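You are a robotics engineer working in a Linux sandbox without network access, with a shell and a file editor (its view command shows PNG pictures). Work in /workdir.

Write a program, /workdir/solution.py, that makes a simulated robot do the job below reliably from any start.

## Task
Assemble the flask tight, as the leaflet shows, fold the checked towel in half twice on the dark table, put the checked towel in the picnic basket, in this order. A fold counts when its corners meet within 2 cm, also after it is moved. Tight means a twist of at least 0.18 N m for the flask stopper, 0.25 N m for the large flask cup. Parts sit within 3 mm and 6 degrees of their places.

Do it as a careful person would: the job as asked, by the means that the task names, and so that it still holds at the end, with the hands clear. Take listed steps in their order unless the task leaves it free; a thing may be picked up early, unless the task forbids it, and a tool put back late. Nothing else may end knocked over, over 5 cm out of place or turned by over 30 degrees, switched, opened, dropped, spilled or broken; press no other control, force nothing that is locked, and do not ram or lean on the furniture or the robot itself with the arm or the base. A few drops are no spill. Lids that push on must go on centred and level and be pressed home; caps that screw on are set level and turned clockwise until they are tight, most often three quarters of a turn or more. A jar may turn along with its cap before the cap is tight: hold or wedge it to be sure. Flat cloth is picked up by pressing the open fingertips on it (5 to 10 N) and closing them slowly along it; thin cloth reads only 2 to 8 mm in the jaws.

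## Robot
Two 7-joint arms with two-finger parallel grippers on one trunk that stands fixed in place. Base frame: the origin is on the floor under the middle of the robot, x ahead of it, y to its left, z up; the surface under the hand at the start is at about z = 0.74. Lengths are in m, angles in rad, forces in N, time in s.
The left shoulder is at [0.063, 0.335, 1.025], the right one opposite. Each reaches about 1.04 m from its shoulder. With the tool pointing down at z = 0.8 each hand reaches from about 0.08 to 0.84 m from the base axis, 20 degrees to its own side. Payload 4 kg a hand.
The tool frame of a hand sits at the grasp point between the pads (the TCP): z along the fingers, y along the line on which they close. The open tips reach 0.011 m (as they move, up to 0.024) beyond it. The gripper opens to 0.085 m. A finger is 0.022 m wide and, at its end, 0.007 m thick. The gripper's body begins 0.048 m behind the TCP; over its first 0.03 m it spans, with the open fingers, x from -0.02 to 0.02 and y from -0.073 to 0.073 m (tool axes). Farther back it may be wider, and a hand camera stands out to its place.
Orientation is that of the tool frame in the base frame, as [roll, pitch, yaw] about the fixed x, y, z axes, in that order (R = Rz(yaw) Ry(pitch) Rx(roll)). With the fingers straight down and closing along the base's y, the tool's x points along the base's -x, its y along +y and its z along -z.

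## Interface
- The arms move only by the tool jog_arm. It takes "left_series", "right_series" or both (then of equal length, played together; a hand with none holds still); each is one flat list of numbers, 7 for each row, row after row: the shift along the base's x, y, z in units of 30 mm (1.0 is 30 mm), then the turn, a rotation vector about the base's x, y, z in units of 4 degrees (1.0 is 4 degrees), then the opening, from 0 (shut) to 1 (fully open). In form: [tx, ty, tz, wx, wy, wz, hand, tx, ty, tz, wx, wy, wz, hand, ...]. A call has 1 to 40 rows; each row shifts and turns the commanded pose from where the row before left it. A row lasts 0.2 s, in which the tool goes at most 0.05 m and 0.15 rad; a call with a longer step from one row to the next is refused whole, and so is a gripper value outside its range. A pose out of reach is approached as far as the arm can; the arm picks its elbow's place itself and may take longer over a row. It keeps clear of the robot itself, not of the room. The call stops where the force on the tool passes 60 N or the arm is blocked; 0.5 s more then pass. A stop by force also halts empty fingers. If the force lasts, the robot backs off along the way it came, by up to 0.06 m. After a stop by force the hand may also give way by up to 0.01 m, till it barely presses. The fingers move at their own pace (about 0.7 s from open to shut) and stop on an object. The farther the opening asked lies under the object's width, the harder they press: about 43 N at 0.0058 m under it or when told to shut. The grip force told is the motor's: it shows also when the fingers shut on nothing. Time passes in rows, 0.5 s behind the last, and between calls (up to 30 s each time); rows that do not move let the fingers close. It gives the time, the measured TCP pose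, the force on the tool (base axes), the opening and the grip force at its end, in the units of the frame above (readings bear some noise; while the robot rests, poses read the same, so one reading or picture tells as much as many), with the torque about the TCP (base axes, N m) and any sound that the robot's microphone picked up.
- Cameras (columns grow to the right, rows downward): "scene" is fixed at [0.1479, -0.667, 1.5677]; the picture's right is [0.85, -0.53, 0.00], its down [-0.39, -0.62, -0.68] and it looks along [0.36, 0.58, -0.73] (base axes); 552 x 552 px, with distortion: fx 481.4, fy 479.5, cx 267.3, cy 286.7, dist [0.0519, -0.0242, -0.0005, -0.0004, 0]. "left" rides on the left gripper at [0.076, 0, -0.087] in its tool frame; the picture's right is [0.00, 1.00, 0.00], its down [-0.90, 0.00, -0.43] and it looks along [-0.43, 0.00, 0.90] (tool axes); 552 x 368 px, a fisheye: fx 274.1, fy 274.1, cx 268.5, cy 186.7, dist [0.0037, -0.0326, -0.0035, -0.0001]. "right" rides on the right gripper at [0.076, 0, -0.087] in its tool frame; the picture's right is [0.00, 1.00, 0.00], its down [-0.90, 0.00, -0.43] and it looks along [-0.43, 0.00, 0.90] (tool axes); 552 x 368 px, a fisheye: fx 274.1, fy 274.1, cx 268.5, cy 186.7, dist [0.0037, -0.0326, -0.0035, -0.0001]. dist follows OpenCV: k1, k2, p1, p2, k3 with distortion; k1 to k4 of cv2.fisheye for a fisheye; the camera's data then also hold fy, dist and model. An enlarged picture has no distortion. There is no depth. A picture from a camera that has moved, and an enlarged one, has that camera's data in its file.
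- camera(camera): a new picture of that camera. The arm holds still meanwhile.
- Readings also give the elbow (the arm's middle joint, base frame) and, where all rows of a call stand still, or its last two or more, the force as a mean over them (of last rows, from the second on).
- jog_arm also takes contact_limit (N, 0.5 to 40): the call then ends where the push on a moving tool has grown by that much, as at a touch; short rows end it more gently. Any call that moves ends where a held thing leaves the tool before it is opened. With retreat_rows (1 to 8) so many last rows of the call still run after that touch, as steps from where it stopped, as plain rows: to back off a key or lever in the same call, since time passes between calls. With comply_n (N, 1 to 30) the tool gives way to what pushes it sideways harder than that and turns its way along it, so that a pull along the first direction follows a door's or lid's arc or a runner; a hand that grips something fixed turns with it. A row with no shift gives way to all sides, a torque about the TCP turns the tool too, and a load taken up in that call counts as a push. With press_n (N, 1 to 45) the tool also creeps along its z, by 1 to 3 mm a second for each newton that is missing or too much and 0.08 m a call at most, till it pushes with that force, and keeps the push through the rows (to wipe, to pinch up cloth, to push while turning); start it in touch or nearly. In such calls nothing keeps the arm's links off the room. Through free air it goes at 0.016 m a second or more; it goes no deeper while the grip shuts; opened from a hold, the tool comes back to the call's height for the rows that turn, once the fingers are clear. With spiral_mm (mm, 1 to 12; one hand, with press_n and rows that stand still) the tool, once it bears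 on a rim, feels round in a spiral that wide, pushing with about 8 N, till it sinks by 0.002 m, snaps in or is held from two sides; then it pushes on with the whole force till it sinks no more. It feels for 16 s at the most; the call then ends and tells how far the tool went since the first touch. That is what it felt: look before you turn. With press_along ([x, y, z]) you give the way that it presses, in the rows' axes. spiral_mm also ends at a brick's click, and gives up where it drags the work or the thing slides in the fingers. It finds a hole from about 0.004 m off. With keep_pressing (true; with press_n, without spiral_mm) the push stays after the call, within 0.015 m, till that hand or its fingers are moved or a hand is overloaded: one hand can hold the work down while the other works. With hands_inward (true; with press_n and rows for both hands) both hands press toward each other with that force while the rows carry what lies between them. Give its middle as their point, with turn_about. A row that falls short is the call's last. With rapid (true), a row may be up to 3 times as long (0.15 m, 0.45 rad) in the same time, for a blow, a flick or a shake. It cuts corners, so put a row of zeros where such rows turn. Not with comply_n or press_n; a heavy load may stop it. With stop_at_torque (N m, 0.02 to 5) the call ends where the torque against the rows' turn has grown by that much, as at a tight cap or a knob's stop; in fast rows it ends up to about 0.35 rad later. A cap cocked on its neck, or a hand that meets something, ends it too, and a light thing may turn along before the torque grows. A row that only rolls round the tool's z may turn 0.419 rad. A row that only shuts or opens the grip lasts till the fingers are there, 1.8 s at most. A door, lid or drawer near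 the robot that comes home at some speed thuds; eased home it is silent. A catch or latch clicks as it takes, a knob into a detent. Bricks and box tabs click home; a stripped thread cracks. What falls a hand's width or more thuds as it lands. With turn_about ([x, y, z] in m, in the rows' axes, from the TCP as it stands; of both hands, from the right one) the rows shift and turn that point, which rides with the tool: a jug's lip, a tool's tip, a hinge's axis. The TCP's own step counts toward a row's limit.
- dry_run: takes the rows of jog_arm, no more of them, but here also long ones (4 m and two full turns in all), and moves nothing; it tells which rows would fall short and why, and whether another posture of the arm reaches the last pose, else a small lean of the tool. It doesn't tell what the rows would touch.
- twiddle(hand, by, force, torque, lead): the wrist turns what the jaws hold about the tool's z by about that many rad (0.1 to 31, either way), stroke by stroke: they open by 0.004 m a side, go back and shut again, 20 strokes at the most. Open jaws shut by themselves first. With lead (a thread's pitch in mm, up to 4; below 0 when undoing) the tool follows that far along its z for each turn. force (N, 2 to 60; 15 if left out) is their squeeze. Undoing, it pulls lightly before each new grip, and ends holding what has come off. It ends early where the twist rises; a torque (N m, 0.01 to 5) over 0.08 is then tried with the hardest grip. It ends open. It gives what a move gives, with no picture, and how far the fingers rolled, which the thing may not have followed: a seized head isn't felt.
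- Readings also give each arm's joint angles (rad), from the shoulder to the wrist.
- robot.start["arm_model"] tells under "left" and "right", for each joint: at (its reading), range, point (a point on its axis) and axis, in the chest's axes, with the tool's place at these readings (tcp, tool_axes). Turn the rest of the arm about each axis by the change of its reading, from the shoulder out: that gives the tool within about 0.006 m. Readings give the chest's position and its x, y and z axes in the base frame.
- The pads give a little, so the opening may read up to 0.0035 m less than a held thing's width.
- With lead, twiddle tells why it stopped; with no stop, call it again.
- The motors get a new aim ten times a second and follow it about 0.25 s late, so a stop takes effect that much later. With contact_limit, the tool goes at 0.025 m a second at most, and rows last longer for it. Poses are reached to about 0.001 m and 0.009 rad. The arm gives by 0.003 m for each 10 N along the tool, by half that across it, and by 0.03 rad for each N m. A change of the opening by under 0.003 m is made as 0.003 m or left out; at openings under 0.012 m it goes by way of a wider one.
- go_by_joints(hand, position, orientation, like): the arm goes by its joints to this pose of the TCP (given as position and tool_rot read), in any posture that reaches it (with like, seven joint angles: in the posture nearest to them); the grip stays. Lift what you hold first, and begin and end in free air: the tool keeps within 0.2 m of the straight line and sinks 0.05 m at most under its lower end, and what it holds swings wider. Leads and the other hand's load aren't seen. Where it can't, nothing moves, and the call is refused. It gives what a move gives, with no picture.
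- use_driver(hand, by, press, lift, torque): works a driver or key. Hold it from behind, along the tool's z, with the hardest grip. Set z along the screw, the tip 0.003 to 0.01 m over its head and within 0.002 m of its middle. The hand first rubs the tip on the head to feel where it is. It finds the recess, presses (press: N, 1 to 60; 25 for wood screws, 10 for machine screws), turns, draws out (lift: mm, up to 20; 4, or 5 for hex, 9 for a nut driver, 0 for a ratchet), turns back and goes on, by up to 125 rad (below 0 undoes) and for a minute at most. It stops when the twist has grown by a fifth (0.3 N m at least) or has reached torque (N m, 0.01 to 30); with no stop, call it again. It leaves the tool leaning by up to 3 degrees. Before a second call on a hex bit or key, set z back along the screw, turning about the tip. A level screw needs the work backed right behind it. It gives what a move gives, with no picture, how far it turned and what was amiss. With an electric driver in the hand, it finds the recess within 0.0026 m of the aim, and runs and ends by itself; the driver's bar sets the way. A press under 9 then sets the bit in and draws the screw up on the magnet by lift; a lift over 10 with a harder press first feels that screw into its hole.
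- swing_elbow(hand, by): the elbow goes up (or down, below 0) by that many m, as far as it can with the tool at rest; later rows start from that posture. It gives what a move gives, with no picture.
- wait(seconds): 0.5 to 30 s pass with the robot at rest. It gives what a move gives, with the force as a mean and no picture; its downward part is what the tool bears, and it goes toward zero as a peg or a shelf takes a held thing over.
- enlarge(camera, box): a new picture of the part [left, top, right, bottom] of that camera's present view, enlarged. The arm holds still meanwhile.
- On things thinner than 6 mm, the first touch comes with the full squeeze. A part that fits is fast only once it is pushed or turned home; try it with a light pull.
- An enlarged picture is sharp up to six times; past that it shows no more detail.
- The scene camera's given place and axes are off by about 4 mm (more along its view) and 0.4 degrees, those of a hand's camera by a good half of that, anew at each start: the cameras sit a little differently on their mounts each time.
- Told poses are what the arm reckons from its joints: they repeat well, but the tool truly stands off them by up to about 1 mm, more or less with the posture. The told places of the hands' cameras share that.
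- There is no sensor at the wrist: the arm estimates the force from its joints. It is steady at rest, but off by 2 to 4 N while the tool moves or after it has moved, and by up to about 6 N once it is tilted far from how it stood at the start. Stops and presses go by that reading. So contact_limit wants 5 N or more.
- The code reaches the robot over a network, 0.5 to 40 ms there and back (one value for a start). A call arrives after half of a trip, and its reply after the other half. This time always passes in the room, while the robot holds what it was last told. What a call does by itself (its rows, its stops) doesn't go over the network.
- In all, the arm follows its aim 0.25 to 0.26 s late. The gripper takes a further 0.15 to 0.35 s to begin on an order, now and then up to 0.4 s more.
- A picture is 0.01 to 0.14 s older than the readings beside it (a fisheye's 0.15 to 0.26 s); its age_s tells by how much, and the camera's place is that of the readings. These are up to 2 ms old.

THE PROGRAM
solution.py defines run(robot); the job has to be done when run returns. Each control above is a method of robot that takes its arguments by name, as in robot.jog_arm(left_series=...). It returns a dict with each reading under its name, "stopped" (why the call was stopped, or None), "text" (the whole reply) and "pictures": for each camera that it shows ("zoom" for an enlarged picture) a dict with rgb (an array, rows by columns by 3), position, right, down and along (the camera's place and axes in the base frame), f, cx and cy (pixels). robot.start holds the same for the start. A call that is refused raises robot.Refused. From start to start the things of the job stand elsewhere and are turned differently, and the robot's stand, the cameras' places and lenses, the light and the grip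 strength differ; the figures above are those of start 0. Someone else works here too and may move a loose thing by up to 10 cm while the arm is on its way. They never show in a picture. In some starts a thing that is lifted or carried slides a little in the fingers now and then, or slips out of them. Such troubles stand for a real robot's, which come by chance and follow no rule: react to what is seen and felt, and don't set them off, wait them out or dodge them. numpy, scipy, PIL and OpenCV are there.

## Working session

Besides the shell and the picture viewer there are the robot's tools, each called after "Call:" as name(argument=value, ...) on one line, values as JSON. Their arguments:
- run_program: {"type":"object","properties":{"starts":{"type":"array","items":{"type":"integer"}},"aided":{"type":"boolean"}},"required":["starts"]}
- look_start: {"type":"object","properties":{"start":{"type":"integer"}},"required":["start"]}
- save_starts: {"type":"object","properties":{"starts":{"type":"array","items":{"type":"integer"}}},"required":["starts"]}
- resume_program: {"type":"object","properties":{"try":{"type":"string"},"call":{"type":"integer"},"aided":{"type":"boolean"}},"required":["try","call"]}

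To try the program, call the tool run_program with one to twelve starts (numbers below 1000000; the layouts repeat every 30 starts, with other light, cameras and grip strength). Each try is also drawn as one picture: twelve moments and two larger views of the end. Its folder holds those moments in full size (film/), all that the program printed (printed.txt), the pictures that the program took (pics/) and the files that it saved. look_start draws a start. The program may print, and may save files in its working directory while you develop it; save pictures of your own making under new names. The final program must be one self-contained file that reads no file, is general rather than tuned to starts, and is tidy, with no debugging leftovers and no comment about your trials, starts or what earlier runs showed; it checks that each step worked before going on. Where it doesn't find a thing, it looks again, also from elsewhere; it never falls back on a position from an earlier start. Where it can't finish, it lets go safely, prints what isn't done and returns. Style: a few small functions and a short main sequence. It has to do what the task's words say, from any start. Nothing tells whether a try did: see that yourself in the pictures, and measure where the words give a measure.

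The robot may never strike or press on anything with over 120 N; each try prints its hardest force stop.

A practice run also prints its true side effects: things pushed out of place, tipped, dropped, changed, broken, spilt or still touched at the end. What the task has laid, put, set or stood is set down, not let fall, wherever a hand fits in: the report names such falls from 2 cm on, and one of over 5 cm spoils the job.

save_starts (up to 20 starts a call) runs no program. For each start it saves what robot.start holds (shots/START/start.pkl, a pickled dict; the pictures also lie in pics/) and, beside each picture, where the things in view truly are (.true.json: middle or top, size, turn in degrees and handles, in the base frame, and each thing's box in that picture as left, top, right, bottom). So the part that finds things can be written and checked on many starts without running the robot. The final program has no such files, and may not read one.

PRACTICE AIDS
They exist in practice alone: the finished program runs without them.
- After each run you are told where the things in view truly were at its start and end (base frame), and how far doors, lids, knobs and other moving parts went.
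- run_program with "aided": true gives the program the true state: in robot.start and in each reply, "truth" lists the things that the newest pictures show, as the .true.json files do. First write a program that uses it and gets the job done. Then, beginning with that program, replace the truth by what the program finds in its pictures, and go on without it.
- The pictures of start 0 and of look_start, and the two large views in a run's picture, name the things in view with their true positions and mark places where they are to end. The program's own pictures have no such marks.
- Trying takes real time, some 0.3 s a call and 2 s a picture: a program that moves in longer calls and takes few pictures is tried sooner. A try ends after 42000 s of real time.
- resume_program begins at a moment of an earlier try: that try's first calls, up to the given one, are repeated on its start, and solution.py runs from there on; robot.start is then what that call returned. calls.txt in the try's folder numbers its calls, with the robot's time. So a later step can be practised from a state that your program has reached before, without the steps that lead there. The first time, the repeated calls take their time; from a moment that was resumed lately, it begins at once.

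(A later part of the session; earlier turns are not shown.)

Call:
run_program(starts=[0,1,7,9,11,13,14,20,21,23,25,29], aided=true)

```text
start 0: the program ran to its end; ended at 1356 s after 683 calls; force stops 0; side effects: none; picture: runs/058_start0/film.png
truly, at the start (base frame, m): tea flask middle [0.455, 0.419, 0.821], turned 79.0 degrees; cork sleeve middle [0.827, 0.21, 0.77], turned 154.0 degrees; grip band middle [0.553, 0.471, 0.749], turned -159.0 degrees; shoulder ring middle [0.58, 0.103, 0.745], turned -107.0 degrees; leaf infuser middle [0.772, 0.399, 0.765], turned -30.0 degrees; stopper seal middle [0.671, 0.438, 0.746], turned -28.0 degrees; small flask cup middle [0.574, 0.295, 0.764], turned -39.0 degrees; flask stopper middle [0.437, 0.157, 0.751], turned 141.0 degrees; large flask cup middle [0.476, 0.258, 0.771], turned -36.0 degrees; checked towel middle [0.52, -0.082, 0.762], its own corners [[0.526, -0.019, 0.741], [0.616, -0.112, 0.78], [0.513, -0.101, 0.795], [0.446, 0.011, 0.741]], 22% lying open; dark table top [0.63, 0.46, 0.74], turned -90.0 degrees; picnic basket top [0.552, -0.383, 0.745], turned -97.0 degrees; yellow vented lid middle [0.465, 0.64, 0.75], turned -90.0 degrees; airlock bell middle [0.56, 0.65, 0.755], turned -90.0 degrees; red airlock middle [0.68, 0.593, 0.778], turned -90.0 degrees
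truly, at the end (base frame, m): tea flask middle [0.49, 0.49, 0.821], turned 55.0 degrees; cork sleeve middle [0.49, 0.49, 0.8], turned 162.0 degrees; grip band middle [0.49, 0.49, 0.839], turned -121.0 degrees; shoulder ring middle [0.489, 0.49, 0.875], turned -89.0 degrees; large flask cup middle [0.49, 0.49, 0.911], turned 142.0 degrees; checked towel middle [0.57, 0.014, 0.742], its own corners [[0.416, -0.194, 0.747], [0.423, 0.143, 0.741], [0.689, 0.148, 0.758], [0.694, -0.181, 0.769]], 80% lying open; dark table top [0.63, 0.46, 0.74], turned -90.0 degrees; picnic basket top [0.552, -0.383, 0.745], turned -97.0 degrees; flask leaflet middle [0.811, -0.099, 0.883], turned -88.0 degrees; picnic basket middle [0.552, -0.383, 0.767], turned -97.0 degrees; red airlock middle [0.68, 0.593, 0.778], turned -90.0 degrees
the fingers missed the grip band; trying again
the shoulder ring did not go on; trying again
the fingers did not get the towel; trying again
the fingers did not get the towel; trying again
the fingers did not get the towel; trying again
Not done: fold the towel twice, put the towel in the basket (the towel would not lie flat).

start 1: the program ran to its end; ended at 1212 s after 620 calls; force stops 1, the hardest at 63 N; side effects: none; picture: runs/058_start1/film.png
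truly, at the start (base frame, m): tea flask middle [0.44, 0.211, 0.821], turned 138.0 degrees; cork sleeve middle [0.559, 0.097, 0.77], turned 79.0 degrees; grip band middle [0.665, 0.183, 0.749], turned 174.0 degrees; shoulder ring middle [0.39, 0.114, 0.745], turned 108.0 degrees; leaf infuser middle [0.386, -0.065, 0.765], turned -173.0 degrees; stopper seal middle [0.5, -0.141, 0.746], turned 47.0 degrees; small flask cup middle [0.373, -0.194, 0.764], turned -40.0 degrees; flask stopper middle [0.64, -0.054, 0.751], turned 54.0 degrees; large flask cup middle [0.544, -0.048, 0.771], turned 141.0 degrees; checked towel middle [0.413, -0.38, 0.762], its own corners [[0.421, -0.325, 0.741], [0.503, -0.482, 0.748], [0.432, -0.397, 0.789], [0.371, -0.274, 0.741]], 27% lying open; dark table top [0.53, 0.16, 0.74], turned -90.0 degrees; picnic basket top [0.5, -0.69, 0.745], turned -90.0 degrees; flask leaflet middle [0.714, -0.353, 0.883], turned -89.0 degrees; picnic basket middle [0.5, -0.69, 0.767], turned -90.0 degrees
truly, at the end (base frame, m): tea flask middle [0.52, 0.415, 0.821], turned 150.0 degrees; cork sleeve middle [0.52, 0.415, 0.8], turned 113.0 degrees; grip band middle [0.52, 0.415, 0.839], turned -150.0 degrees; shoulder ring middle [0.52, 0.415, 0.875], turned 137.0 degrees; large flask cup middle [0.52, 0.415, 0.911], turned -11.0 degrees; checked towel middle [0.374, -0.118, 0.746], its own corners [[0.246, -0.1, 0.729], [0.259, -0.133, 0.72], [0.29, -0.228, 0.748], [0.276, -0.2, 0.743]], 31% lying open; dark table top [0.53, 0.16, 0.74], turned -90.0 degrees; picnic basket top [0.5, -0.69, 0.745], turned -90.0 degrees; airlock bell middle [0.46, 0.49, 0.755], turned -90.0 degrees; airlock bell middle [0.46, 0.42, 0.755], turned -90.0 degrees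; blue vented lid middle [0.365, 0.49, 0.75], turned -90.0 degrees; red vented lid middle [0.365, 0.415, 0.75], turned -90.0 degrees; yellow airlock middle [0.58, 0.417, 0.778], turned -90.0 degrees; airlock bell middle [0.46, 0.35, 0.755], turned -90.0 degrees; yellow vented lid middle [0.365, 0.34, 0.75], turned -90.0 degrees; blue airlock middle [0.58, 0.355, 0.778], turned -90.0 degrees
the fingers did not get the towel; trying again

start 7: the program ran to its end; ended at 1240 s after 608 calls; force stops 0; side effects: none; picture: runs/058_start7/film.png
truly, at the start (base frame, m): tea flask middle [0.526, 0.276, 0.821], turned 170.0 degrees; cork sleeve middle [0.703, 0.437, 0.77], turned -129.0 degrees; grip band middle [0.592, 0.077, 0.749], turned -5.0 degrees; shoulder ring middle [0.563, 0.407, 0.745], turned -90.0 degrees; leaf infuser middle [0.567, 0.17, 0.765], turned 34.0 degrees; stopper seal middle [0.713, 0.228, 0.746], turned -50.0 degrees; small flask cup middle [0.435, 0.221, 0.764], turned 76.0 degrees; flask stopper middle [0.453, 0.395, 0.751], turned -16.0 degrees; large flask cup middle [0.622, 0.29, 0.771], turned 111.0 degrees; checked towel middle [0.568, -0.093, 0.763], its own corners [[0.565, -0.031, 0.741], [0.672, -0.103, 0.776], [0.576, -0.101, 0.803], [0.492, -0.006, 0.741]], 22% lying open; dark table top [0.63, 0.46, 0.74], turned -90.0 degrees; picnic basket top [0.551, -0.37, 0.745], turned -86.0 degrees; flask leaflet middle [0.809, -0.057, 0.883], turned -90.0 degrees; picnic basket middle [0.551, -0.37, 0.767], turned -86.0 degrees
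truly, at the end (base frame, m): tea flask middle [0.519, 0.49, 0.821], turned 176.0 degrees; cork sleeve middle [0.519, 0.491, 0.8], turned -121.0 degrees; grip band middle [0.519, 0.49, 0.839], turned 33.0 degrees; shoulder ring middle [0.519, 0.49, 0.875], turned -99.0 degrees; large flask cup middle [0.519, 0.49, 0.911], turned -69.0 degrees; checked towel middle [0.526, -0.366, 0.751], its own corners [[0.595, -0.307, 0.746], [0.647, -0.32, 0.746], [0.638, -0.311, 0.746], [0.578, -0.271, 0.746]], 28% lying open; dark table top [0.63, 0.46, 0.74], turned -90.0 degrees; picnic basket top [0.551, -0.37, 0.745], turned -86.0 degrees; picnic basket middle [0.551, -0.37, 0.767], turned -86.0 degrees; yellow vented lid middle [0.465, 0.64, 0.75], turned -90.0 degrees; airlock bell middle [0.56, 0.65, 0.755], turned -90.0 degrees; red vented lid middle [0.465, 0.715, 0.75], turned -90.0 degrees; red airlock middle [0.68, 0.593, 0.778], turned -90.0 degrees

start 9: the program ran to its end; ended at 515 s after 304 calls; force stops 0; side effects: flask large cup is still touched; picture: runs/058_start9/film.png
truly, at the start (base frame, m): tea flask middle [0.755, 0.295, 0.821], turned 164.0 degrees; cork sleeve middle [0.644, 0.451, 0.77], turned -117.0 degrees; grip band middle [0.453, 0.292, 0.749], turned -87.0 degrees; shoulder ring middle [0.481, 0.078, 0.745], turned 1.0 degrees; leaf infuser middle [0.556, -0.004, 0.765], turned -19.0 degrees; stopper seal middle [0.473, 0.384, 0.746], turned 42.0 degrees; small flask cup middle [0.574, 0.334, 0.764], turned -129.0 degrees; flask stopper middle [0.544, 0.22, 0.751], turned 132.0 degrees; large flask cup middle [0.597, 0.106, 0.771], turned 83.0 degrees; checked towel middle [0.528, -0.172, 0.763],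 its own corners [[0.547, -0.108, 0.741], [0.615, -0.27, 0.776], [0.547, -0.176, 0.793], [0.495, -0.063, 0.741]], 25% lying open; dark table top [0.58, 0.41, 0.74], turned -90.0 degrees; picnic basket top [0.564, -0.42, 0.745], turned -90.0 degrees; flask leaflet middle [0.762, -0.076, 0.883], turned -90.0 degrees
truly, at the end (base frame, m): tea flask middle [0.541, 0.514, 0.821], turned 177.0 degrees; cork sleeve middle [0.541, 0.514, 0.8], turned -46.0 degrees; grip band middle [0.541, 0.514, 0.839], turned -69.0 degrees; shoulder ring middle [0.542, 0.513, 0.875], turned 52.0 degrees; leaf infuser middle [0.541, 0.514, 0.885], turned 35.0 degrees; stopper seal middle [0.541, 0.514, 0.912], turned 47.0 degrees; small flask cup middle [0.542, 0.514, 0.914], turned -108.0 degrees; flask stopper middle [0.542, 0.514, 0.922], turned 150.0 degrees; large flask cup middle [0.542, 0.514, 0.916], turned 130.0 degrees; checked towel middle [0.528, -0.172, 0.763], its own corners [[0.547, -0.108, 0.741], [0.615, -0.27, 0.776], [0.547, -0.176, 0.793], [0.495, -0.063, 0.741]], 25% lying open; dark table top [0.58, 0.41, 0.74], turned -90.0 degrees; picnic basket top [0.564, -0.42, 0.745], turned -90.0 degrees; red airlock middle [0.63, 0.543, 0.778], turned -90.0 degrees; blue airlock middle [0.63, 0.605, 0.778], turned -90.0 degrees; airlock bell middle [0.51, 0.6, 0.755], turned -90.0 degrees; drying block middle [0.63, 0.605, 0.753], turned -90.0 degrees
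the flask stopper did not go on; trying again
Not done: assemble the flask, fold the towel twice, put the towel in the basket (it found no way there; nothing moved).

start 11: the program ran to its end; ended at 1293 s after 668 calls; force stops 0; side effects: none; picture: runs/058_start11/film.png
truly, at the start (base frame, m): tea flask middle [0.366, 0.185, 0.821], turned 81.0 degrees; cork sleeve middle [0.52, 0.201, 0.77], turned -58.0 degrees; grip band middle [0.614, 0.002, 0.749], turned -47.0 degrees; shoulder ring middle [0.716, 0.263, 0.745], turned 36.0 degrees; leaf infuser middle [0.615, 0.16, 0.765], turned 133.0 degrees; stopper seal middle [0.502, 0.098, 0.746], turned -23.0 degrees; small flask cup middle [0.544, 0.468, 0.764], turned 153.0 degrees; flask stopper middle [0.607, 0.259, 0.751], turned 106.0 degrees; large flask cup middle [0.687, 0.415, 0.771], turned 130.0 degrees; checked towel middle [0.517, -0.142, 0.761], its own corners [[0.517, -0.114, 0.741], [0.616, -0.177, 0.772], [0.525, -0.165, 0.801], [0.464, -0.027, 0.741]], 25% lying open; dark table top [0.58, 0.41, 0.74], turned -90.0 degrees; picnic basket top [0.552, -0.463, 0.745], turned -95.0 degrees; flask leaflet middle [0.768, -0.107, 0.883], turned -90.0 degrees; red airlock middle [0.63, 0.543, 0.778], turned -90.0 degrees
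truly, at the end (base frame, m): tea flask middle [0.43, 0.477, 0.821], turned 85.0 degrees; cork sleeve middle [0.43, 0.477, 0.8], turned -25.0 degrees; grip band middle [0.43, 0.477, 0.839], turned 20.0 degrees; shoulder ring middle [0.429, 0.477, 0.875], turned 34.0 degrees; large flask cup middle [0.43, 0.477, 0.911], turned -90.0 degrees; checked towel middle [0.525, -0.012, 0.742], its own corners [[0.371, 0.203, 0.741], [0.376, -0.171, 0.741], [0.645, -0.172, 0.759], [0.638, 0.203, 0.746]], 82% lying open; dark table top [0.58, 0.41, 0.74], turned -90.0 degrees; picnic basket top [0.552, -0.463, 0.745], turned -95.0 degrees; flask leaflet middle [0.768, -0.107, 0.883], turned -90.0 degrees; picnic basket middle [0.552, -0.463, 0.767], turned -95.0 degrees; red airlock middle [0.63, 0.543, 0.778], turned -90.0 degrees; blue airlock middle [0.63, 0.605, 0.778], turned -90.0 degrees; drying block middle [0.63, 0.605, 0.753], turned -90.0 degrees; airlock bell middle [0.51, 0.6, 0.755], turned -90.0 degrees
the left arm was stopped on its way; trying again
the left arm was stopped on its way; trying again
the left arm was stopped on its way; trying again
Not done: fold the towel twice, put the towel in the basket (the towel would not lie flat).

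start 13: the program ran to its end; ended at 1251 s after 646 calls; force stops 0; side effects: none; picture: runs/058_start13/film.png
truly, at the start (base frame, m): tea flask middle [0.696, 0.4, 0.821], turned -51.0 degrees; cork sleeve middle [0.457, 0.668, 0.77], turned 179.0 degrees; grip band middle [0.588, 0.185, 0.749], turned -87.0 degrees; shoulder ring middle [0.521, 0.494, 0.745], turned -107.0 degrees; leaf infuser middle [0.504, 0.412, 0.765], turned -176.0 degrees; stopper seal middle [0.426, 0.482, 0.746], turned -109.0 degrees; small flask cup middle [0.596, 0.276, 0.764], turned 167.0 degrees; flask stopper middle [0.417, 0.289, 0.751], turned -150.0 degrees; large flask cup middle [0.656, 0.536, 0.771], turned 46.0 degrees; checked towel middle [0.59, 0.006, 0.762], its own corners [[0.622, 0.047, 0.741], [0.637, -0.063, 0.777], [0.595, -0.035, 0.794], [0.53, 0.065, 0.741]], 27% lying open; dark table top [0.63, 0.56, 0.74], turned -90.0 degrees; picnic basket top [0.658, -0.281, 0.745], turned -84.0 degrees; flask leaflet middle [0.774, 0.119, 0.883], turned -93.0 degrees
truly, at the end (base frame, m): tea flask middle [0.626, 0.58, 0.821], turned -48.0 degrees; cork sleeve middle [0.626, 0.58, 0.8], turned 134.0 degrees; grip band middle [0.626, 0.579, 0.839], turned -15.0 degrees; shoulder ring middle [0.626, 0.58, 0.875], turned 157.0 degrees; large flask cup middle [0.626, 0.58, 0.911], turned -137.0 degrees; checked towel middle [0.609, -0.285, 0.761], its own corners [[0.576, -0.191, 0.807], [0.735, -0.21, 0.749], [0.743, -0.252, 0.756], [0.736, -0.26, 0.746]], 29% lying open; dark table top [0.63, 0.56, 0.74], turned -90.0 degrees; picnic basket top [0.658, -0.281, 0.745], turned -84.0 degrees; yellow vented lid middle [0.465, 0.74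, 0.75], turned -90.0 degrees
the cork sleeve did not go on; trying again
the towel did not follow both hands; trying again

start 14: the program ran to its end; ended at 1512 s after 794 calls; force stops 0; side effects: none; picture: runs/058_start14/film.png
truly, at the start (base frame, m): tea flask middle [0.593, 0.175, 0.821], turned -14.0 degrees; cork sleeve middle [0.474, 0.526, 0.77], turned -84.0 degrees; grip band middle [0.498, 0.15, 0.749], turned -60.0 degrees; shoulder ring middle [0.421, 0.246, 0.745], turned -30.0 degrees; leaf infuser middle [0.582, 0.416, 0.765], turned 172.0 degrees; stopper seal middle [0.395, 0.48, 0.746], turned 55.0 degrees; small flask cup middle [0.667, 0.425, 0.764], turned -128.0 degrees; flask stopper middle [0.615, 0.553, 0.751], turned -94.0 degrees; large flask cup middle [0.526, 0.335, 0.771], turned -72.0 degrees; checked towel middle [0.529, -0.058, 0.763], its own corners [[0.532, -0.036, 0.741], [0.606, -0.103, 0.781], [0.504, -0.086, 0.81], [0.49, 0.063, 0.741]], 26% lying open; dark table top [0.58, 0.51, 0.74], turned -90.0 degrees; picnic basket top [0.499, -0.373, 0.745], turned -88.0 degrees
truly, at the end (base frame, m): tea flask middle [0.55, 0.491, 0.821], turned -5.0 degrees; cork sleeve middle [0.55, 0.492, 0.8], turned -97.0 degrees; grip band middle [0.55, 0.491, 0.839], turned -24.0 degrees; shoulder ring middle [0.551, 0.491, 0.875], turned 12.0 degrees; large flask cup middle [0.55, 0.491, 0.911], turned 51.0 degrees; checked towel middle [0.543, -0.008, 0.742], its own corners [[0.388, 0.2, 0.744], [0.397, -0.14, 0.741], [0.687, -0.137, 0.754], [0.642, 0.198, 0.743]], 80% lying open; dark table top [0.58, 0.51, 0.74], turned -90.0 degrees; picnic basket top [0.499, -0.373, 0.745], turned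 -88.0 degrees; flask leaflet middle [0.766, -0.007, 0.883], turned -90.0 degrees; picnic basket middle [0.499, -0.373, 0.767], turned -88.0 degrees; red airlock middle [0.63, 0.643, 0.778], turned -90.0 degrees
the leaf infuser did not go on; trying again
Not done: fold the towel twice, put the towel in the basket (the towel would not lie flat).

start 20: the program ran to its end; ended at 885 s after 492 calls; force stops 0; side effects: picnic towel is still touched; picture: runs/058_start20/film.png
truly, at the start (base frame, m): tea flask middle [0.619, 0.173, 0.821], turned -26.0 degrees; cork sleeve middle [0.658, 0.443, 0.77], turned 177.0 degrees; grip band middle [0.439, 0.304, 0.749], turned 82.0 degrees; shoulder ring middle [0.457, 0.167, 0.745], turned 24.0 degrees; leaf infuser middle [0.513, 0.253, 0.765], turned -25.0 degrees; stopper seal middle [0.379, 0.19, 0.746], turned 152.0 degrees; small flask cup middle [0.476, 0.503, 0.764], turned 160.0 degrees; flask stopper middle [0.354, 0.108, 0.751], turned -80.0 degrees; large flask cup middle [0.562, 0.396, 0.771], turned 62.0 degrees; checked towel middle [0.477, -0.181, 0.762], its own corners [[0.482, -0.14, 0.741], [0.557, -0.296, 0.741], [0.488, -0.208, 0.808], [0.414, -0.083, 0.741]], 26% lying open; dark table top [0.58, 0.41, 0.74], turned -90.0 degrees; picnic basket top [0.505, -0.447, 0.745], turned -92.0 degrees; flask leaflet middle [0.764, -0.115, 0.883], turned -90.0 degrees; red airlock middle [0.63, 0.543, 0.778], turned -90.0 degrees
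truly, at the end (base frame, m): tea flask middle [0.654, 0.415, 0.821], turned -12.0 degrees; cork sleeve middle [0.655, 0.415, 0.8], turned -161.0 degrees; grip band middle [0.654, 0.414, 0.839], turned 53.0 degrees; shoulder ring middle [0.655, 0.415, 0.875], turned 29.0 degrees; large flask cup middle [0.654, 0.415, 0.911], turned -132.0 degrees; checked towel middle [0.511, -0.035, 0.848], its own corners [[0.504, -0.039, 0.741], [0.555, -0.085, 0.741], [0.553, -0.091, 0.742], [0.499, -0.04, 0.742]], 9% lying open; dark table top [0.58, 0.41, 0.74], turned -90.0 degrees; picnic basket top [0.505, -0.447, 0.745], turned -92.0 degrees; flask leaflet middle [0.764, -0.115, 0.883], turned -90.0 degrees; picnic basket middle [0.505, -0.447, 0.767], turned -92.0 degrees
the cork sleeve slid in the fingers; trying again
the fingers missed the grip band; trying again
the left arm was stopped on its way; trying again
Not done: fold the towel twice, put the towel in the basket (the towel did not follow both hands).

start 21: the program ran to its end; ended at 1136 s after 581 calls; force stops 0; side effects: none; picture: runs/058_start21/film.png
truly, at the start (base frame, m): tea flask middle [0.706, -0.241, 0.821], turned 68.0 degrees; cork sleeve middle [0.659, -0.045, 0.77], turned 108.0 degrees; grip band middle [0.606, -0.37, 0.749], turned 127.0 degrees; shoulder ring middle [0.545, -0.215, 0.745], turned -152.0 degrees; leaf infuser middle [0.581, 0.064, 0.765], turned -137.0 degrees; stopper seal middle [0.597, -0.137, 0.746], turned -46.0 degrees; small flask cup middle [0.422, 0.036, 0.764], turned -177.0 degrees; flask stopper middle [0.462, -0.341, 0.751], turned 5.0 degrees; large flask cup middle [0.491, -0.037, 0.771], turned 13.0 degrees; checked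 towel middle [0.465, -0.547, 0.763], its own corners [[0.482, -0.486, 0.741], [0.564, -0.601, 0.792], [0.47, -0.572, 0.803], [0.427, -0.438, 0.741]], 25% lying open; dark table top [0.58, 0.01, 0.74], turned -90.0 degrees; picnic basket top [0.528, -0.856, 0.745], turned -90.0 degrees; flask leaflet middle [0.759, -0.511, 0.883], turned -90.0 degrees; red airlock middle [0.63, 0.143, 0.778], turned -90.0 degrees
truly, at the end (base frame, m): tea flask middle [0.553, 0.302, 0.821], turned -1.0 degrees; cork sleeve middle [0.552, 0.303, 0.8], turned 157.0 degrees; grip band middle [0.553, 0.302, 0.839], turned 140.0 degrees; shoulder ring middle [0.553, 0.302, 0.875], turned -140.0 degrees; large flask cup middle [0.553, 0.302, 0.911], turned -165.0 degrees; checked towel middle [0.519, -0.86, 0.75], its own corners [[0.626, -0.798, 0.746], [0.584, -0.761, 0.746], [0.532, -0.809, 0.746], [0.625, -0.79, 0.747]], 28% lying open; dark table top [0.58, 0.01, 0.74], turned -90.0 degrees; picnic basket top [0.528, -0.856, 0.745], turned -90.0 degrees; bottle stand middle [0.52, 0.54, 0.755], turned -90.0 degrees; blue vented lid middle [0.415, 0.34, 0.75], turned -90.0 degrees; airlock bell middle [0.51, 0.34, 0.755], turned -90.0 degrees; red vented lid middle [0.415, 0.265, 0.75], turned -90.0 degrees; airlock bell middle [0.51, 0.27, 0.755], turned -90.0 degrees; flask leaflet middle [0.759, -0.511, 0.883], turned -90.0 degrees; fermenting leaflet middle [0.754, 0.54, 0.88], turned -90.0 degrees

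start 23: the program ran to its end; ended at 1119 s after 566 calls; force stops 0; side effects: none; picture: runs/058_start23/film.png
truly, at the start (base frame, m): tea flask middle [0.601, 0.144, 0.821], turned 12.0 degrees; cork sleeve middle [0.454, 0.291, 0.77], turned -29.0 degrees; grip band middle [0.459, 0.135, 0.749], turned -148.0 degrees; shoulder ring middle [0.36, 0.185, 0.745], turned 98.0 degrees; leaf infuser middle [0.431, 0.435, 0.765], turned 73.0 degrees; stopper seal middle [0.362, 0.446, 0.746], turned 16.0 degrees; small flask cup middle [0.605, 0.366, 0.764], turned 135.0 degrees; flask stopper middle [0.738, 0.328, 0.751], turned 163.0 degrees; large flask cup middle [0.62, 0.28, 0.771], turned 12.0 degrees; checked towel middle [0.541, -0.173, 0.764], its own corners [[0.557, -0.109, 0.741], [0.618, -0.279, 0.745], [0.536, -0.188, 0.806], [0.493, -0.07, 0.741]], 24% lying open; dark table top [0.58, 0.41, 0.74], turned -90.0 degrees; picnic basket top [0.607, -0.452, 0.745], turned -89.0 degrees; flask leaflet middle [0.743, -0.07, 0.883], turned -88.0 degrees; red airlock middle [0.63, 0.543, 0.778], turned -90.0 degrees; yellow vented lid middle [0.415, 0.59, 0.75], turned -90.0 degrees; airlock bell middle [0.51, 0.6, 0.755], turned -90.0 degrees
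truly, at the end (base frame, m): tea flask middle [0.554, 0.484, 0.821], turned 80.0 degrees; cork sleeve middle [0.555, 0.484, 0.8], turned -2.0 degrees; grip band middle [0.555, 0.484, 0.839], turned -108.0 degrees; shoulder ring middle [0.555, 0.484, 0.875], turned 140.0 degrees; large flask cup middle [0.554, 0.484, 0.911], turned -146.0 degrees; checked towel middle [0.512, 0.012, 0.743], its own corners [[0.617, -0.181, 0.748], [0.649, 0.133, 0.741], [0.358, 0.082, 0.741], [0.379, -0.191, 0.755]], 73% lying open; dark table top [0.58, 0.41, 0.74], turned -90.0 degrees; picnic basket top [0.607, -0.452, 0.745], turned -89.0 degrees; flask leaflet middle [0.743, -0.07, 0.883], turned -88.0 degrees; picnic basket middle [0.607, -0.452, 0.767], turned -89.0 degrees; red airlock middle [0.63, 0.543, 0.778], turned -90.0 degrees; blue airlock middle [0.63, 0.605, 0.778], turned -90.0 degrees; drying block middle [0.63, 0.605, 0.753], turned -90.0 degrees
Not done: fold the towel twice, put the towel in the basket (the towel would not lie flat).

start 25: the program ran to its end; ended at 896 s after 489 calls; force stops 0; side effects: none; picture: runs/058_start25/film.png
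truly, at the start (base frame, m): tea flask middle [0.55, 0.09, 0.821], turned -21.0 degrees; cork sleeve middle [0.684, 0.193, 0.77], turned 86.0 degrees; grip band middle [0.54, 0.204, 0.749], turned -40.0 degrees; shoulder ring middle [0.674, 0.344, 0.745], turned 42.0 degrees; leaf infuser middle [0.317, 0.121, 0.765], turned -6.0 degrees; stopper seal middle [0.503, 0.313, 0.746], turned 0.0 degrees; small flask cup middle [0.411, 0.079, 0.764], turned -173.0 degrees; flask stopper middle [0.458, 0.216, 0.751], turned 66.0 degrees; large flask cup middle [0.437, 0.404, 0.771], turned 139.0 degrees; checked towel middle [0.457, -0.227, 0.762], its own corners [[0.456, -0.184, 0.741], [0.562, -0.282, 0.749], [0.466, -0.24, 0.794], [0.393, -0.103, 0.741]], 25% lying open; dark table top [0.53, 0.36, 0.74], turned -90.0 degrees; picnic basket top [0.51, -0.495, 0.745], turned -91.0 degrees; flask leaflet middle [0.714, -0.165, 0.883], turned -90.0 degrees; red airlock middle [0.58, 0.493, 0.778], turned -90.0 degrees; picnic basket middle [0.51, -0.495, 0.767], turned -91.0 degrees
truly, at the end (base frame, m): tea flask middle [0.505, 0.477, 0.821], turned -4.0 degrees; cork sleeve middle [0.505, 0.477, 0.8], turned 108.0 degrees; grip band middle [0.505, 0.476, 0.839], turned -5.0 degrees; shoulder ring middle [0.505, 0.476, 0.875], turned 34.0 degrees; large flask cup middle [0.505, 0.477, 0.911], turned -99.0 degrees; checked towel middle [0.481, -0.515, 0.755], its own corners [[0.59, -0.429, 0.746], [0.383, -0.59, 0.765], [0.578, -0.469, 0.746], [0.58, -0.472, 0.746]], 25% lying open; dark table top [0.53, 0.36, 0.74], turned -90.0 degrees; picnic basket top [0.51, -0.495, 0.745], turned -91.0 degrees; airlock bell middle [0.46, 0.55, 0.755], turned -90.0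 degrees; red airlock middle [0.58, 0.493, 0.778], turned -90.0 degrees; picnic basket middle [0.51, -0.495, 0.767], turned -91.0 degrees; yellow vented lid middle [0.365, 0.54, 0.75], turned -90.0 degrees; blue airlock middle [0.58, 0.555, 0.778], turned -90.0 degrees; airlock bell middle [0.46, 0.62, 0.755], turned -90.0 degrees; red vented lid middle [0.365, 0.615, 0.75], turned -90.0 degrees; yellow airlock middle [0.58, 0.617, 0.778], turned -90.0 degrees

start 29: the program ran to its end; ended at 654 s after 380 calls; force stops 0; side effects: flask small cup on the floor; picture: runs/058_start29/film.png
truly, at the start (base frame, m): tea flask middle [0.539, -0.053, 0.821], turned -166.0 degrees; cork sleeve middle [0.582, 0.069, 0.77], turned -106.0 degrees; grip band middle [0.282, 0.222, 0.749], turned 81.0 degrees; shoulder ring middle [0.572, 0.21, 0.745], turned -8.0 degrees; leaf infuser middle [0.48, 0.101, 0.765], turned 62.0 degrees; stopper seal middle [0.489, -0.178, 0.746], turned 41.0 degrees; small flask cup middle [0.339, -0.15, 0.764], turned 10.0 degrees; flask stopper middle [0.653, 0.144, 0.751], turned -77.0 degrees; large flask cup middle [0.403, 0.09, 0.771], turned 106.0 degrees; checked towel middle [0.39, -0.349, 0.763], its own corners [[0.41, -0.282, 0.741], [0.461, -0.457, 0.741], [0.375, -0.369, 0.815], [0.358, -0.236, 0.741]], 26% lying open; dark table top [0.48, 0.21, 0.74], turned -90.0 degrees; picnic basket top [0.426, -0.602, 0.745], turned -90.0 degrees; flask leaflet middle [0.664, -0.315, 0.883], turned -90.0 degrees; picnic basket middle [0.426, -0.602, 0.767], turned -90.0 degrees
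truly, at the end (base frame, m): tea flask middle [0.478, 0.285, 0.821], turned -140.0 degrees; cork sleeve middle [0.478, 0.285, 0.8], turned -64.0 degrees; grip band middle [0.478, 0.286, 0.839], turned -178.0 degrees; shoulder ring middle [0.478, 0.285, 0.875], turned 6.0 degrees; leaf infuser middle [0.479, 0.285, 0.885], turned 66.0 degrees; stopper seal middle [0.479, 0.285, 0.912], turned 74.0 degrees; small flask cup middle [0.401, 0.055, 0.022], turned -141.0 degrees; flask stopper middle [0.478, 0.285, 0.921], turned 75.0 degrees; large flask cup middle [0.403, 0.09, 0.771], turned 106.0 degrees; checked towel middle [0.39, -0.349, 0.763], its own corners [[0.41, -0.282, 0.741], [0.461, -0.457, 0.741], [0.375, -0.369, 0.815], [0.358, -0.236, 0.741]], 26% lying open; dark table top [0.48, 0.21, 0.74], turned -90.0 degrees; picnic basket top [0.426, -0.602, 0.745], turned -90.0 degrees; picnic basket middle [0.426, -0.602, 0.767], turned -90.0 degrees; flask leaflet middle [0.664, -0.315, 0.883], turned -90.0 degrees
the shoulder ring did not go on; trying again
the left arm was stopped on its way; trying again
Not done: assemble the flask, fold the towel twice, put the towel in the basket (the small flask cup is nowhere to be seen).
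```

```bash
cd /workdir; for s in 0 1 7 9 11 13 14 20 21 23 25 29; do echo "== $s"; grep -E "^(builder|calibrate|MISHAP|FAILED|zone|parked|examine)|!!" runs/058_start$s/log.txt | cut -c1-230; grep "^first" runs/058_start$s/log.txt | awk -F'[][]' '{split($4,a," "); if (a[1]^2+a[2]^2>64) print}' ; done 2>&1 | sed 's/np.float64//g' | cut -c1-210
```

```text
== 0
builder left
calibrate [ 0.4562  0.4185 -0.0006 -0.0032] [0.0001]
MISHAP the fingers missed the grip band
examine grip band 0.1922 [0.4688 0.6281] 1.5708 0.0 [(np.float32(0.19), 1.6)] {'centre': [0.541, 0.374, 0.749], 'yaw': -159.0, 'tilt': 0, 'foot_top_z': [0.74, 0.758]}
examine grip band 0.1532 [0.5521 0.3637] 1.5708 2.2253 [(np.float32(0.15), 1.6)] {'centre': [0.541, 0.374, 0.749], 'yaw': -159.0, 'tilt': 0, 'foot_top_z': [0.74, 0.758]}
MISHAP the shoulder ring did not go on
examine shoulder ring 0.1664 [0.524  0.5084] 1.5708 2.4871 [(np.float32(0.17), 1.6)] {'centre': [0.505, 0.519, 0.745], 'yaw': -61.0, 'tilt': 0, 'foot_top_z': [0.74, 0.75]}
zone Zone(far=(0.7360000000000005), y=(0.005098580767897987)) 0.37 0.89 (array([ 0.5526, -0.3799]), (-0.1233878338491209)) true Zone(far=0.737, y=0.0020000000000000018) [0.63, 0.46] [0.552, -0.383, -9
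parked [0.49 0.49] 703.3
   !! 870.4 ['stopped in row 13 (left hand): the held thing left the tool; the commanded pose is now the measured one']
MISHAP the fingers did not get the towel
MISHAP the fingers did not get the towel
MISHAP the fingers did not get the towel
FAILED the towel would not lie flat
== 1
builder left
calibrate [ 0.4888  0.2643  0.0005 -0.0012] [0.0002]
zone Zone(far=(0.6360000000000005), y=(-0.13000000000002715)) 0.272 0.785 (array([ 0.5031, -0.6898]), (-0.0053719775775217925)) true Zone(far=0.637, y=-0.02999999999999997) [0.53, 0.16] [0.5, -0.69, -
parked [0.52  0.415] 661.8
   !! 731.8 ['stopped in row 3 (right hand): the held thing left the tool; the commanded pose is now the measured one']
   !! 747.2 ['stopped in row 12 (right hand): the held thing left the tool; the commanded pose is now the measured one']
   !! 810.9 ['stopped in row 1 (left hand): the held thing left the tool; the commanded pose is now the measured one']
MISHAP the fingers did not get the towel
   !! 1191.9 ['stopped in row 18 (right hand): the force on the tool passed its limit at 63 N (the readings are from after the stop); the command']
   !! 1193.0 ['stopped in row 4 (right hand): the held thing left the tool; the commanded pose is now the measured one']
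== 7
builder left
calibrate [ 0.5082  0.2946 -0.0033 -0.0004] [0.0002]
zone Zone(far=(0.7350000000000002), y=(0.01748382616993155)) 0.368 0.885 (array([ 0.5547, -0.3675]), (0.07750127567553847)) true Zone(far=0.7365, y=0.015000000000000013) [0.63, 0.46] [0.551, -0.37, -8
parked [0.52 0.49] 606.6
   !! 934.1 ['stopped in row 3 (right hand): the held thing left the tool; the commanded pose is now the measured one']
   !! 1038.4 ['stopped in row 3 (left hand): the held thing left the tool; the commanded pose is now the measured one']
== 9
builder left
calibrate [ 0.5353  0.5074 -0.0013  0.002 ] [0.0001]
MISHAP the flask stopper did not go on
examine flask stopper 0.8987 [0.4417 0.443 ] 3.1416 0.0 [(np.float32(0.51), 0.6), (np.float32(0.48), 1.6), (np.float32(0.9), 3.1)] {'centre': [0.442, 0.445, 0.752], 'yaw': 48.0, 'tilt': 0, 'foot_top_z': [0.74, 
FAILED it found no way there; nothing moved
== 11
builder left
calibrate [ 0.43    0.3097  0.     -0.0007] [0.0003]
   !! 460.4 ['stopped in row 5 (left hand): the held thing left the tool; the commanded pose is now the measured one']
MISHAP the left arm was stopped on its way
examine large flask cup 0.4616 [0.7059 0.3441] 1.5708 1.8326 [(np.float32(0.46), 1.6), (np.float32(0.23), 3.1)] {'centre': [0.705, 0.343, 0.767], 'yaw': -166.0, 'tilt': 90, 'foot_top_z': [0.73, 0.804]}
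   !! 486.0 ['stopped in row 5 (left hand): the held thing left the tool; the commanded pose is now the measured one']
MISHAP the left arm was stopped on its way
examine large flask cup 0.4871 [0.767  0.3939] 1.5708 1.9635 [(np.float32(0.49), 1.6), (np.float32(0.22), 3.1)] {'centre': [0.766, 0.393, 0.767], 'yaw': 23.0, 'tilt': 90, 'foot_top_z': [0.73, 0.805]}
   !! 522.3 ['stopped in row 26 (left hand): the held thing left the tool; the commanded pose is now the measured one']
MISHAP the left arm was stopped on its way
examine large flask cup 0.4399 [0.7321 0.3903] 1.5708 1.309 [(np.float32(0.44), 1.6), (np.float32(0.22), 3.1)] {'centre': [0.732, 0.39, 0.767], 'yaw': 169.0, 'tilt': 90, 'foot_top_z': [0.731, 0.804]}
examine large flask cup 0.605 [0.6847 0.3543] 3.1416 0.0 [(np.float32(0.22), 1.6), (np.float32(0.61), 3.1)] {'centre': [0.686, 0.354, 0.771], 'yaw': 108.0, 'tilt': 0, 'foot_top_z': [0.74, 0.802]}
zone Zone(far=(0.6870000000000002), y=0) 0.32 0.84 (array([ 0.5509, -0.4649]), (-0.0891760840818597)) true Zone(far=0.6869999999999999, y=0.0) [0.58, 0.41] [0.552, -0.463, -95.0]
parked [0.43  0.475] 773.5
FAILED the towel would not lie flat
== 13
builder left
calibrate [ 0.6092  0.4443  0.001  -0.0018] [0.0001]
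MISHAP the cork sleeve did not go on
examine cork sleeve 0.2671 [0.713  0.4184] 1.5708 2.4871 [(np.float32(0.27), 1.6)] {'centre': [0.715, 0.416, 0.77], 'yaw': -147.0, 'tilt': 0, 'foot_top_z': [0.74, 0.8]}
examine cork sleeve 0.2526 [0.7215 0.4143] 1.5708 1.4399 [(np.float32(0.25), 1.6)] {'centre': [0.715, 0.416, 0.77], 'yaw': -147.0, 'tilt': 0, 'foot_top_z': [0.74, 0.8]}
zone Zone(far=(0.6960000000000005), y=(0.10475874130352947)) 0.37 0.886 (array([ 0.6591, -0.2802]), (0.10105889667121554)) true Zone(far=0.7015, y=0.10399999999999998) [0.63, 0.56] [0.658, -0.281, -84
parked [0.625 0.58 ] 710.2
MISHAP the towel did not follow both hands
   !! 1230.3 ['stopped in row 26 (right hand): the arm was blocked (hand on something outside); the commanded pose is now the measured one'] [[0.102, 0.348, 1.4431], [0.4162, 0.48, 1.1141], [-0.281, 0.105, 0.17
== 14
builder left
calibrate [0.5486 0.2384 0.0005 0.0031] [0.0001]
MISHAP the leaf infuser did not go on
examine leaf infuser 0.3736 [0.4592 0.1764] 3.1416 0.0 [(np.float32(0.24), 1.5), (np.float32(0.37), 3.1)] {'centre': [0.461, 0.176, 0.765], 'yaw': 67.0, 'tilt': 0, 'foot_top_z': [0.74, 0.79]}
examine large flask cup 0.38 [0.5245 0.3309] 3.1416 0.0 [(np.float32(0.21), 1.6), (np.float32(0.38), 3.1)] {'centre': [0.526, 0.335, 0.771], 'yaw': -72.0, 'tilt': 0, 'foot_top_z': [0.74, 0.802]}
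examine large flask cup 0.4119 [0.5641 0.4126] 3.1416 0.0 [(np.float32(0.22), 1.6), (np.float32(0.41), 3.1)] {'centre': [0.565, 0.415, 0.771], 'yaw': 82.0, 'tilt': 180, 'foot_top_z': [0.74, 0.802]}
examine large flask cup 0.3842 [0.5634 0.4113] 3.1416 0.0 [(np.float32(0.22), 1.6), (np.float32(0.38), 3.1)] {'centre': [0.565, 0.416, 0.771], 'yaw': -131.0, 'tilt': 0, 'foot_top_z': [0.74, 0.802]}
examine large flask cup 0.4133 [0.5647 0.4119] 3.1416 0.0 [(np.float32(0.22), 1.6), (np.float32(0.41), 3.1)] {'centre': [0.565, 0.416, 0.771], 'yaw': 64.0, 'tilt': 180, 'foot_top_z': [0.74, 0.802]}
examine large flask cup 0.3922 [0.564  0.4108] 3.1416 0.0 [(np.float32(0.22), 1.6), (np.float32(0.39), 3.1)] {'centre': [0.565, 0.414, 0.771], 'yaw': -115.0, 'tilt': 0, 'foot_top_z': [0.74, 0.802]}
zone Zone(far=(0.6920000000000002), y=(0.01375293418973772)) 0.325 0.84 (array([ 0.5038, -0.3712]), (0.02897037551722185)) true Zone(far=0.6869999999999999, y=0.01200000000000001) [0.58, 0.51] [0.499,
parked [0.55 0.49] 1005.4
   !! 1209.7 ['stopped in row 12 (right hand): the held thing left the tool; the commanded pose is now the measured one']
FAILED the towel would not lie flat
== 20
builder left
calibrate [0.6393 0.2361 0.0006 0.0013] [0.0001]
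MISHAP the cork sleeve slid in the fingers
examine cork sleeve 0.1641 [0.445 0.296] 1.5708 2.4871 [(np.float32(0.16), 1.6)] {'centre': [0.565, 0.147, 0.77], 'yaw': 114.0, 'tilt': 0, 'foot_top_z': [0.74, 0.8]}
examine cork sleeve 0.2499 [0.566  0.1448] 1.5708 0.1309 [(np.float32(0.25), 1.6)] {'centre': [0.565, 0.147, 0.77], 'yaw': 114.0, 'tilt': 0, 'foot_top_z': [0.74, 0.8]}
MISHAP the fingers missed the grip band
examine grip band 0.1509 [0.5043 0.3723] 1.5708 1.0472 [(np.float32(0.15), 1.6)] {'centre': [0.498, 0.357, 0.749], 'yaw': 83.0, 'tilt': 0, 'foot_top_z': [0.74, 0.758]}
examine grip band 0.1529 [0.5143 0.3638] 1.5708 0.7854 [(np.float32(0.15), 1.6)] {'centre': [0.498, 0.357, 0.749], 'yaw': 83.0, 'tilt': 0, 'foot_top_z': [0.74, 0.758]}
   !! 262.9 ['stopped in row 3 (left hand): it sank and bears again, or is held from two sides; the commanded pose is now the measured one']
   !! 311.1 ['stopped in row 17 (left hand): the held thing left the tool; the commanded pose is now the measured one']
MISHAP the left arm was stopped on its way
examine stopper seal 0.9044 [0.495  0.2154] 3.1416 0.0 [(np.float32(0.4), 1.6), (np.float32(0.9), 3.1)] {'centre': [0.495, 0.217, 0.746], 'yaw': 169.0, 'tilt': 0, 'foot_top_z': [0.74, 0.752]}
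zone Zone(far=(0.6890000000000002), y=(-0.06726114735869182)) 0.322 0.84 (array([ 0.5091, -0.4523]), (-0.03587289604449078)) true Zone(far=0.6869999999999999, y=0.0) [0.58, 0.41] [0.505, -0.447, -92.0
parked [0.655 0.415] 703.5
FAILED the towel did not follow both hands
== 21
builder right
calibrate [ 0.5307 -0.4482  0.0016  0.0012] [0.0001]
   !! 205.2 ['stopped in row 3 (right hand): it sank and bears again, or is held from two sides; the commanded pose is now the measured one']
zone Zone(far=(0.6860000000000005), y=(-0.1750000000000262)) 0.326 0.84 (array([ 0.5305, -0.8569]), (0.005435368865561032)) true Zone(far=0.6865, y=-0.18) [0.58, 0.01] [0.528, -0.856, -90.0]
parked [0.55 0.31] 708.9
== 23
builder left
calibrate [0.5469 0.4751 0.002  0.0007] [0.0001]
zone Zone(far=(0.6660000000000005), y=0) 0.322 0.84 (array([ 0.6073, -0.4536]), (0.017198156952870174)) true Zone(far=0.6705, y=0.0) [0.58, 0.41] [0.607, -0.452, -89.0]
parked [0.5557 0.4835] 599.2
FAILED the towel would not lie flat
== 25
builder left
calibrate [ 0.5767  0.4131  0.003  -0.0012] [0.0003]
zone Zone(far=(0.6410000000000005), y=0) 0.278 0.79 (array([ 0.51  , -0.4955]), (-0.011156215505506491)) true Zone(far=0.637, y=0.0) [0.53, 0.36] [0.51, -0.495, -91.0]
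parked [0.505 0.475] 619.2
   !! 693.0 ['stopped in row 1 (left hand): the held thing left the tool; the commanded pose is now the measured one']
== 29
builder left
calibrate [ 0.4745  0.2801 -0.      0.0006] [0.0001]
MISHAP the shoulder ring did not go on
examine shoulder ring 0.1746 [0.3608 0.2516] 1.5708 2.3562 [(np.float32(0.17), 1.6)] {'centre': [0.371, 0.236, 0.745], 'yaw': -92.0, 'tilt': 0, 'foot_top_z': [0.74, 0.75]}
   !! 532.7 ['stopped in row 19 (left hand): the held thing left the tool; the commanded pose is now the measured one']
MISHAP the left arm was stopped on its way
examine small flask cup 0.1207 [0.392 0.096] 1.5708 2.8798 [(np.float32(0.12), 1.6), (np.float32(0.09), 3.1)] {'centre': [0.401, 0.055, 0.022], 'yaw': -141.0, 'tilt': 90, 'foot_top_z': [-0.007, 0.052]}
examine small flask cup 0.209 [0.2499 0.053 ] 1.5708 1.5708 [(np.float32(0.21), 1.6), (np.float32(0.15), 3.1)] {'centre': [0.401, 0.055, 0.022], 'yaw': -141.0, 'tilt': 90, 'foot_top_z': [-0.007, 0.052]}
examine small flask cup 0.0619 [ 0.295 -0.063] 1.5708 0.0 [(np.float32(0.06), 1.6), (np.float32(0.06), 3.1)] {'centre': [0.401, 0.055, 0.022], 'yaw': -141.0, 'tilt': 90, 'foot_top_z': [-0.007, 0.052]}
examine small flask cup 0.1496 [0.2549 0.0199] 1.5708 0.0 [(np.float32(0.15), 1.6), (np.float32(0.11), 3.1)] {'centre': [0.401, 0.055, 0.022], 'yaw': -141.0, 'tilt': 90, 'foot_top_z': [-0.007, 0.052]}
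examine small flask cup 0.212 [0.2486 0.011 ] 1.5708 1.5708 [(np.float32(0.21), 1.6), (np.float32(0.13), 3.1)] {'centre': [0.401, 0.055, 0.022], 'yaw': -141.0, 'tilt': 90, 'foot_top_z': [-0.007, 0.052]}
examine small flask cup 0.1656 [0.5223 0.4019] 3.1416 0.0 [(np.float32(0.17), 1.6), (np.float32(0.17), 3.1)] {'centre': [0.401, 0.055, 0.022], 'yaw': -141.0, 'tilt': 90, 'foot_top_z': [-0.007, 0.052]}
examine small flask cup 0.0064 [0.2793 0.2821] 1.5708 2.2253 [(np.float32(0.01), 1.6), (np.float32(0.01), 3.1)] {'centre': [0.401, 0.055, 0.022], 'yaw': -141.0, 'tilt': 90, 'foot_top_z': [-0.007, 0.052]}
examine small flask cup 0.1637 [0.3037 0.5374] 1.5708 0.7854 [(np.float32(0.16), 1.6), (np.float32(0.16), 3.1)] {'centre': [0.401, 0.055, 0.022], 'yaw': -141.0, 'tilt': 90, 'foot_top_z': [-0.007, 0.052]}
examine small flask cup 0.0 [0.278 0.588] 1.5708 0.0 [(np.float32(0.0), 1.6), (np.float32(0.0), 3.1)] {'centre': [0.401, 0.055, 0.022], 'yaw': -141.0, 'tilt': 90, 'foot_top_z': [-0.007, 0.052]}
examine small flask cup 0.2008 [0.2499 0.047 ] 1.5708 1.5708 [(np.float32(0.2), 1.6), (np.float32(0.17), 3.1)] {'centre': [0.401, 0.055, 0.022], 'yaw': -141.0, 'tilt': 90, 'foot_top_z': [-0.007, 0.052]}
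examine small flask cup 0.1767 [0.5374 0.4043] 3.1416 0.0 [(np.float32(0.17), 1.6), (np.float32(0.18), 3.1)] {'centre': [0.401, 0.055, 0.022], 'yaw': -141.0, 'tilt': 90, 'foot_top_z': [-0.007, 0.052]}
examine small flask cup 0.0089 [0.2711 0.2965] 3.1416 0.0 [(np.float32(0.01), 1.6), (np.float32(0.01), 3.1)] {'centre': [0.401, 0.055, 0.022], 'yaw': -141.0, 'tilt': 90, 'foot_top_z': [-0.007, 0.052]}
examine small flask cup 0.1707 [0.3328 0.5431] 1.5708 2.3562 [(np.float32(0.17), 1.6), (np.float32(0.15), 3.1)] {'centre': [0.401, 0.055, 0.022], 'yaw': -141.0, 'tilt': 90, 'foot_top_z': [-0.007, 0.052]}
examine small flask cup 0.0 [0.2938 0.5868] 1.5708 0.0 [(np.float32(0.0), 1.6), (np.float32(0.0), 3.1)] {'centre': [0.401, 0.055, 0.022], 'yaw': -141.0, 'tilt': 90, 'foot_top_z': [-0.007, 0.052]}
examine small flask cup 0.1976 [0.2499 0.049 ] 1.5708 1.5708 [(np.float32(0.2), 1.6), (np.float32(0.17), 3.1)] {'centre': [0.401, 0.055, 0.022], 'yaw': -141.0, 'tilt': 90, 'foot_top_z': [-0.007, 0.052]}
examine small flask cup 0.0033 [ 0.2481 -0.4966] 1.5708 1.309 [(np.float32(0.0), 1.6), (np.float32(0.0), 3.1)] {'centre': [0.401, 0.055, 0.022], 'yaw': -141.0, 'tilt': 90, 'foot_top_z': [-0.007, 0.052]}
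FAILED the small flask cup is nowhere to be seen
```

```bash
cd /workdir && c(){ grep -v "^      >" runs/058_start$1/log.txt | grep -B$3 -A$4 -m1 "$2" | sed 's/np.float64//g; s/np.float32//g; s/array//g' | cut -c1-175; echo; }; c 0 "did not go on" 8 0; c 9 "did not go on" 8 0;  c 13 "did not go on" 8 0; c 14 "did not go on" 8 0; c 29 "did not go on" 8 0
```

```text
slip [0. 0.]
over seat -0.0 True
mounted grip band 202.0
measure shoulder ring 0.01 [ 0.0018 -0.0006] c 0.5924 u 0.4114 r 0 true (([1.8, 2.4]), 0)
  picked shoulder ring l t 213.3 [0.5811 0.1021 0.7608] [-0.45  0.    0.  ] F [-0.1, 0.7, -1.2] T [-0.15, -0.05, 0.15] op 0.056 43.2
measure tea flask 0.162 [-0.001   0.0031] c 1.8024 u 0.1156 r 0 true (([-0.6,  2.5]), 0)
slip [0.3 0. ]
over seat -0.0058 False
MISHAP the shoulder ring did not go on

slip [-0.3 -0.3]
over seat 0.0012 True
mounted stopper seal 270.9
measure flask stopper 0.023 [-0.0009 -0.0016] c 0.6551 u 0.2477 r 0.0216 true (([-0.9, -1.6]), 0)
  picked flask stopper l t 281.1 [0.5446 0.2197 0.7691] [-0.15  0.    0.  ] F [-0.6, 0.0, 0.8] T [-0.11, -0.16, 0.1] op 0.0348 36.9
measure tea flask 0.179 [-0.     -0.0019] c 1.5741 u 0.2018 r 0.0121 true (([ 0.1, -1.8]), 0)
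slip [0. 0.]
over seat -0.0057 False
MISHAP the flask stopper did not go on

measure tea flask 0.162 [-0.0003  0.0003] c 1.5741 u 0.1241 r 0 true (([0.7, 2.2]), 0)
measure tea flask 0.162 [-0.0026 -0.0007] c 2.4164 u 0.1046 r 0 true (([-1.6,  1.2]), 0)
calibrate [ 0.6092  0.4443  0.001  -0.0018] [0.0001]
measure cork sleeve 0.06 [-0.0006  0.0005] c 0.4247 u 0.2372 r 0 true (([0.4, 2.5]), 0)
  picked cork sleeve l t 120.2 [0.4583 0.6687 0.8106] [1.2 0.  0. ] F [0.4, 0.2, -0.1] T [-0.09, -0.09, -0.03] op 0.0612 29.6
measure tea flask 0.162 [-0.0001  0.0002] c 1.5507 u 0.1421 r 0 true (([1., 2.]), 0)
slip [-0.3 -0.3]
over seat -0.001 False
MISHAP the cork sleeve did not go on

slip [-0.3  0. ]
over seat -0.0002 True
mounted shoulder ring 218.5
measure leaf infuser 0.05 [-0.0028 -0.0006] c 1.0128 u 0.1571 r 0.0533 true (([ 1.2, -2.6]), 0)
  picked leaf infuser l t 226.9 [0.5819 0.4163 0.8027] [0.15 0.   0.  ] F [0.0, 0.6, 1.3] T [-0.09, 0.09, 0.24] op 0.0339 37.0
measure tea flask 0.162 [ 0.0003 -0.003 ] c 1.1827 u 0.104 r 0 true (([ 0.2, -2.4]), 0)
slip [0.  0.3]
over seat -0.0026 False
MISHAP the leaf infuser did not go on

slip [0.  0.3]
over seat 0.0004 True
mounted grip band 219.7
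measure shoulder ring 0.01 [-0.0027 -0.0009] c 1.0039 u 0.4869 r 0 true (([ 1.3, -0.9]), 0)
  picked shoulder ring l t 235.7 [0.5729 0.2096 0.7608] [-0.3  0.   0. ] F [-0.1, -1.0, -1.9] T [-0.02, 0.02, -0.03] op 0.056 30.8
measure tea flask 0.162 [-0.0002 -0.0009] c 1.8967 u 0.1104 r 0 true (([ 0.7, -0.7]), 0)
slip [0.3 0. ]
over seat -0.0042 False
MISHAP the shoulder ring did not go on
```

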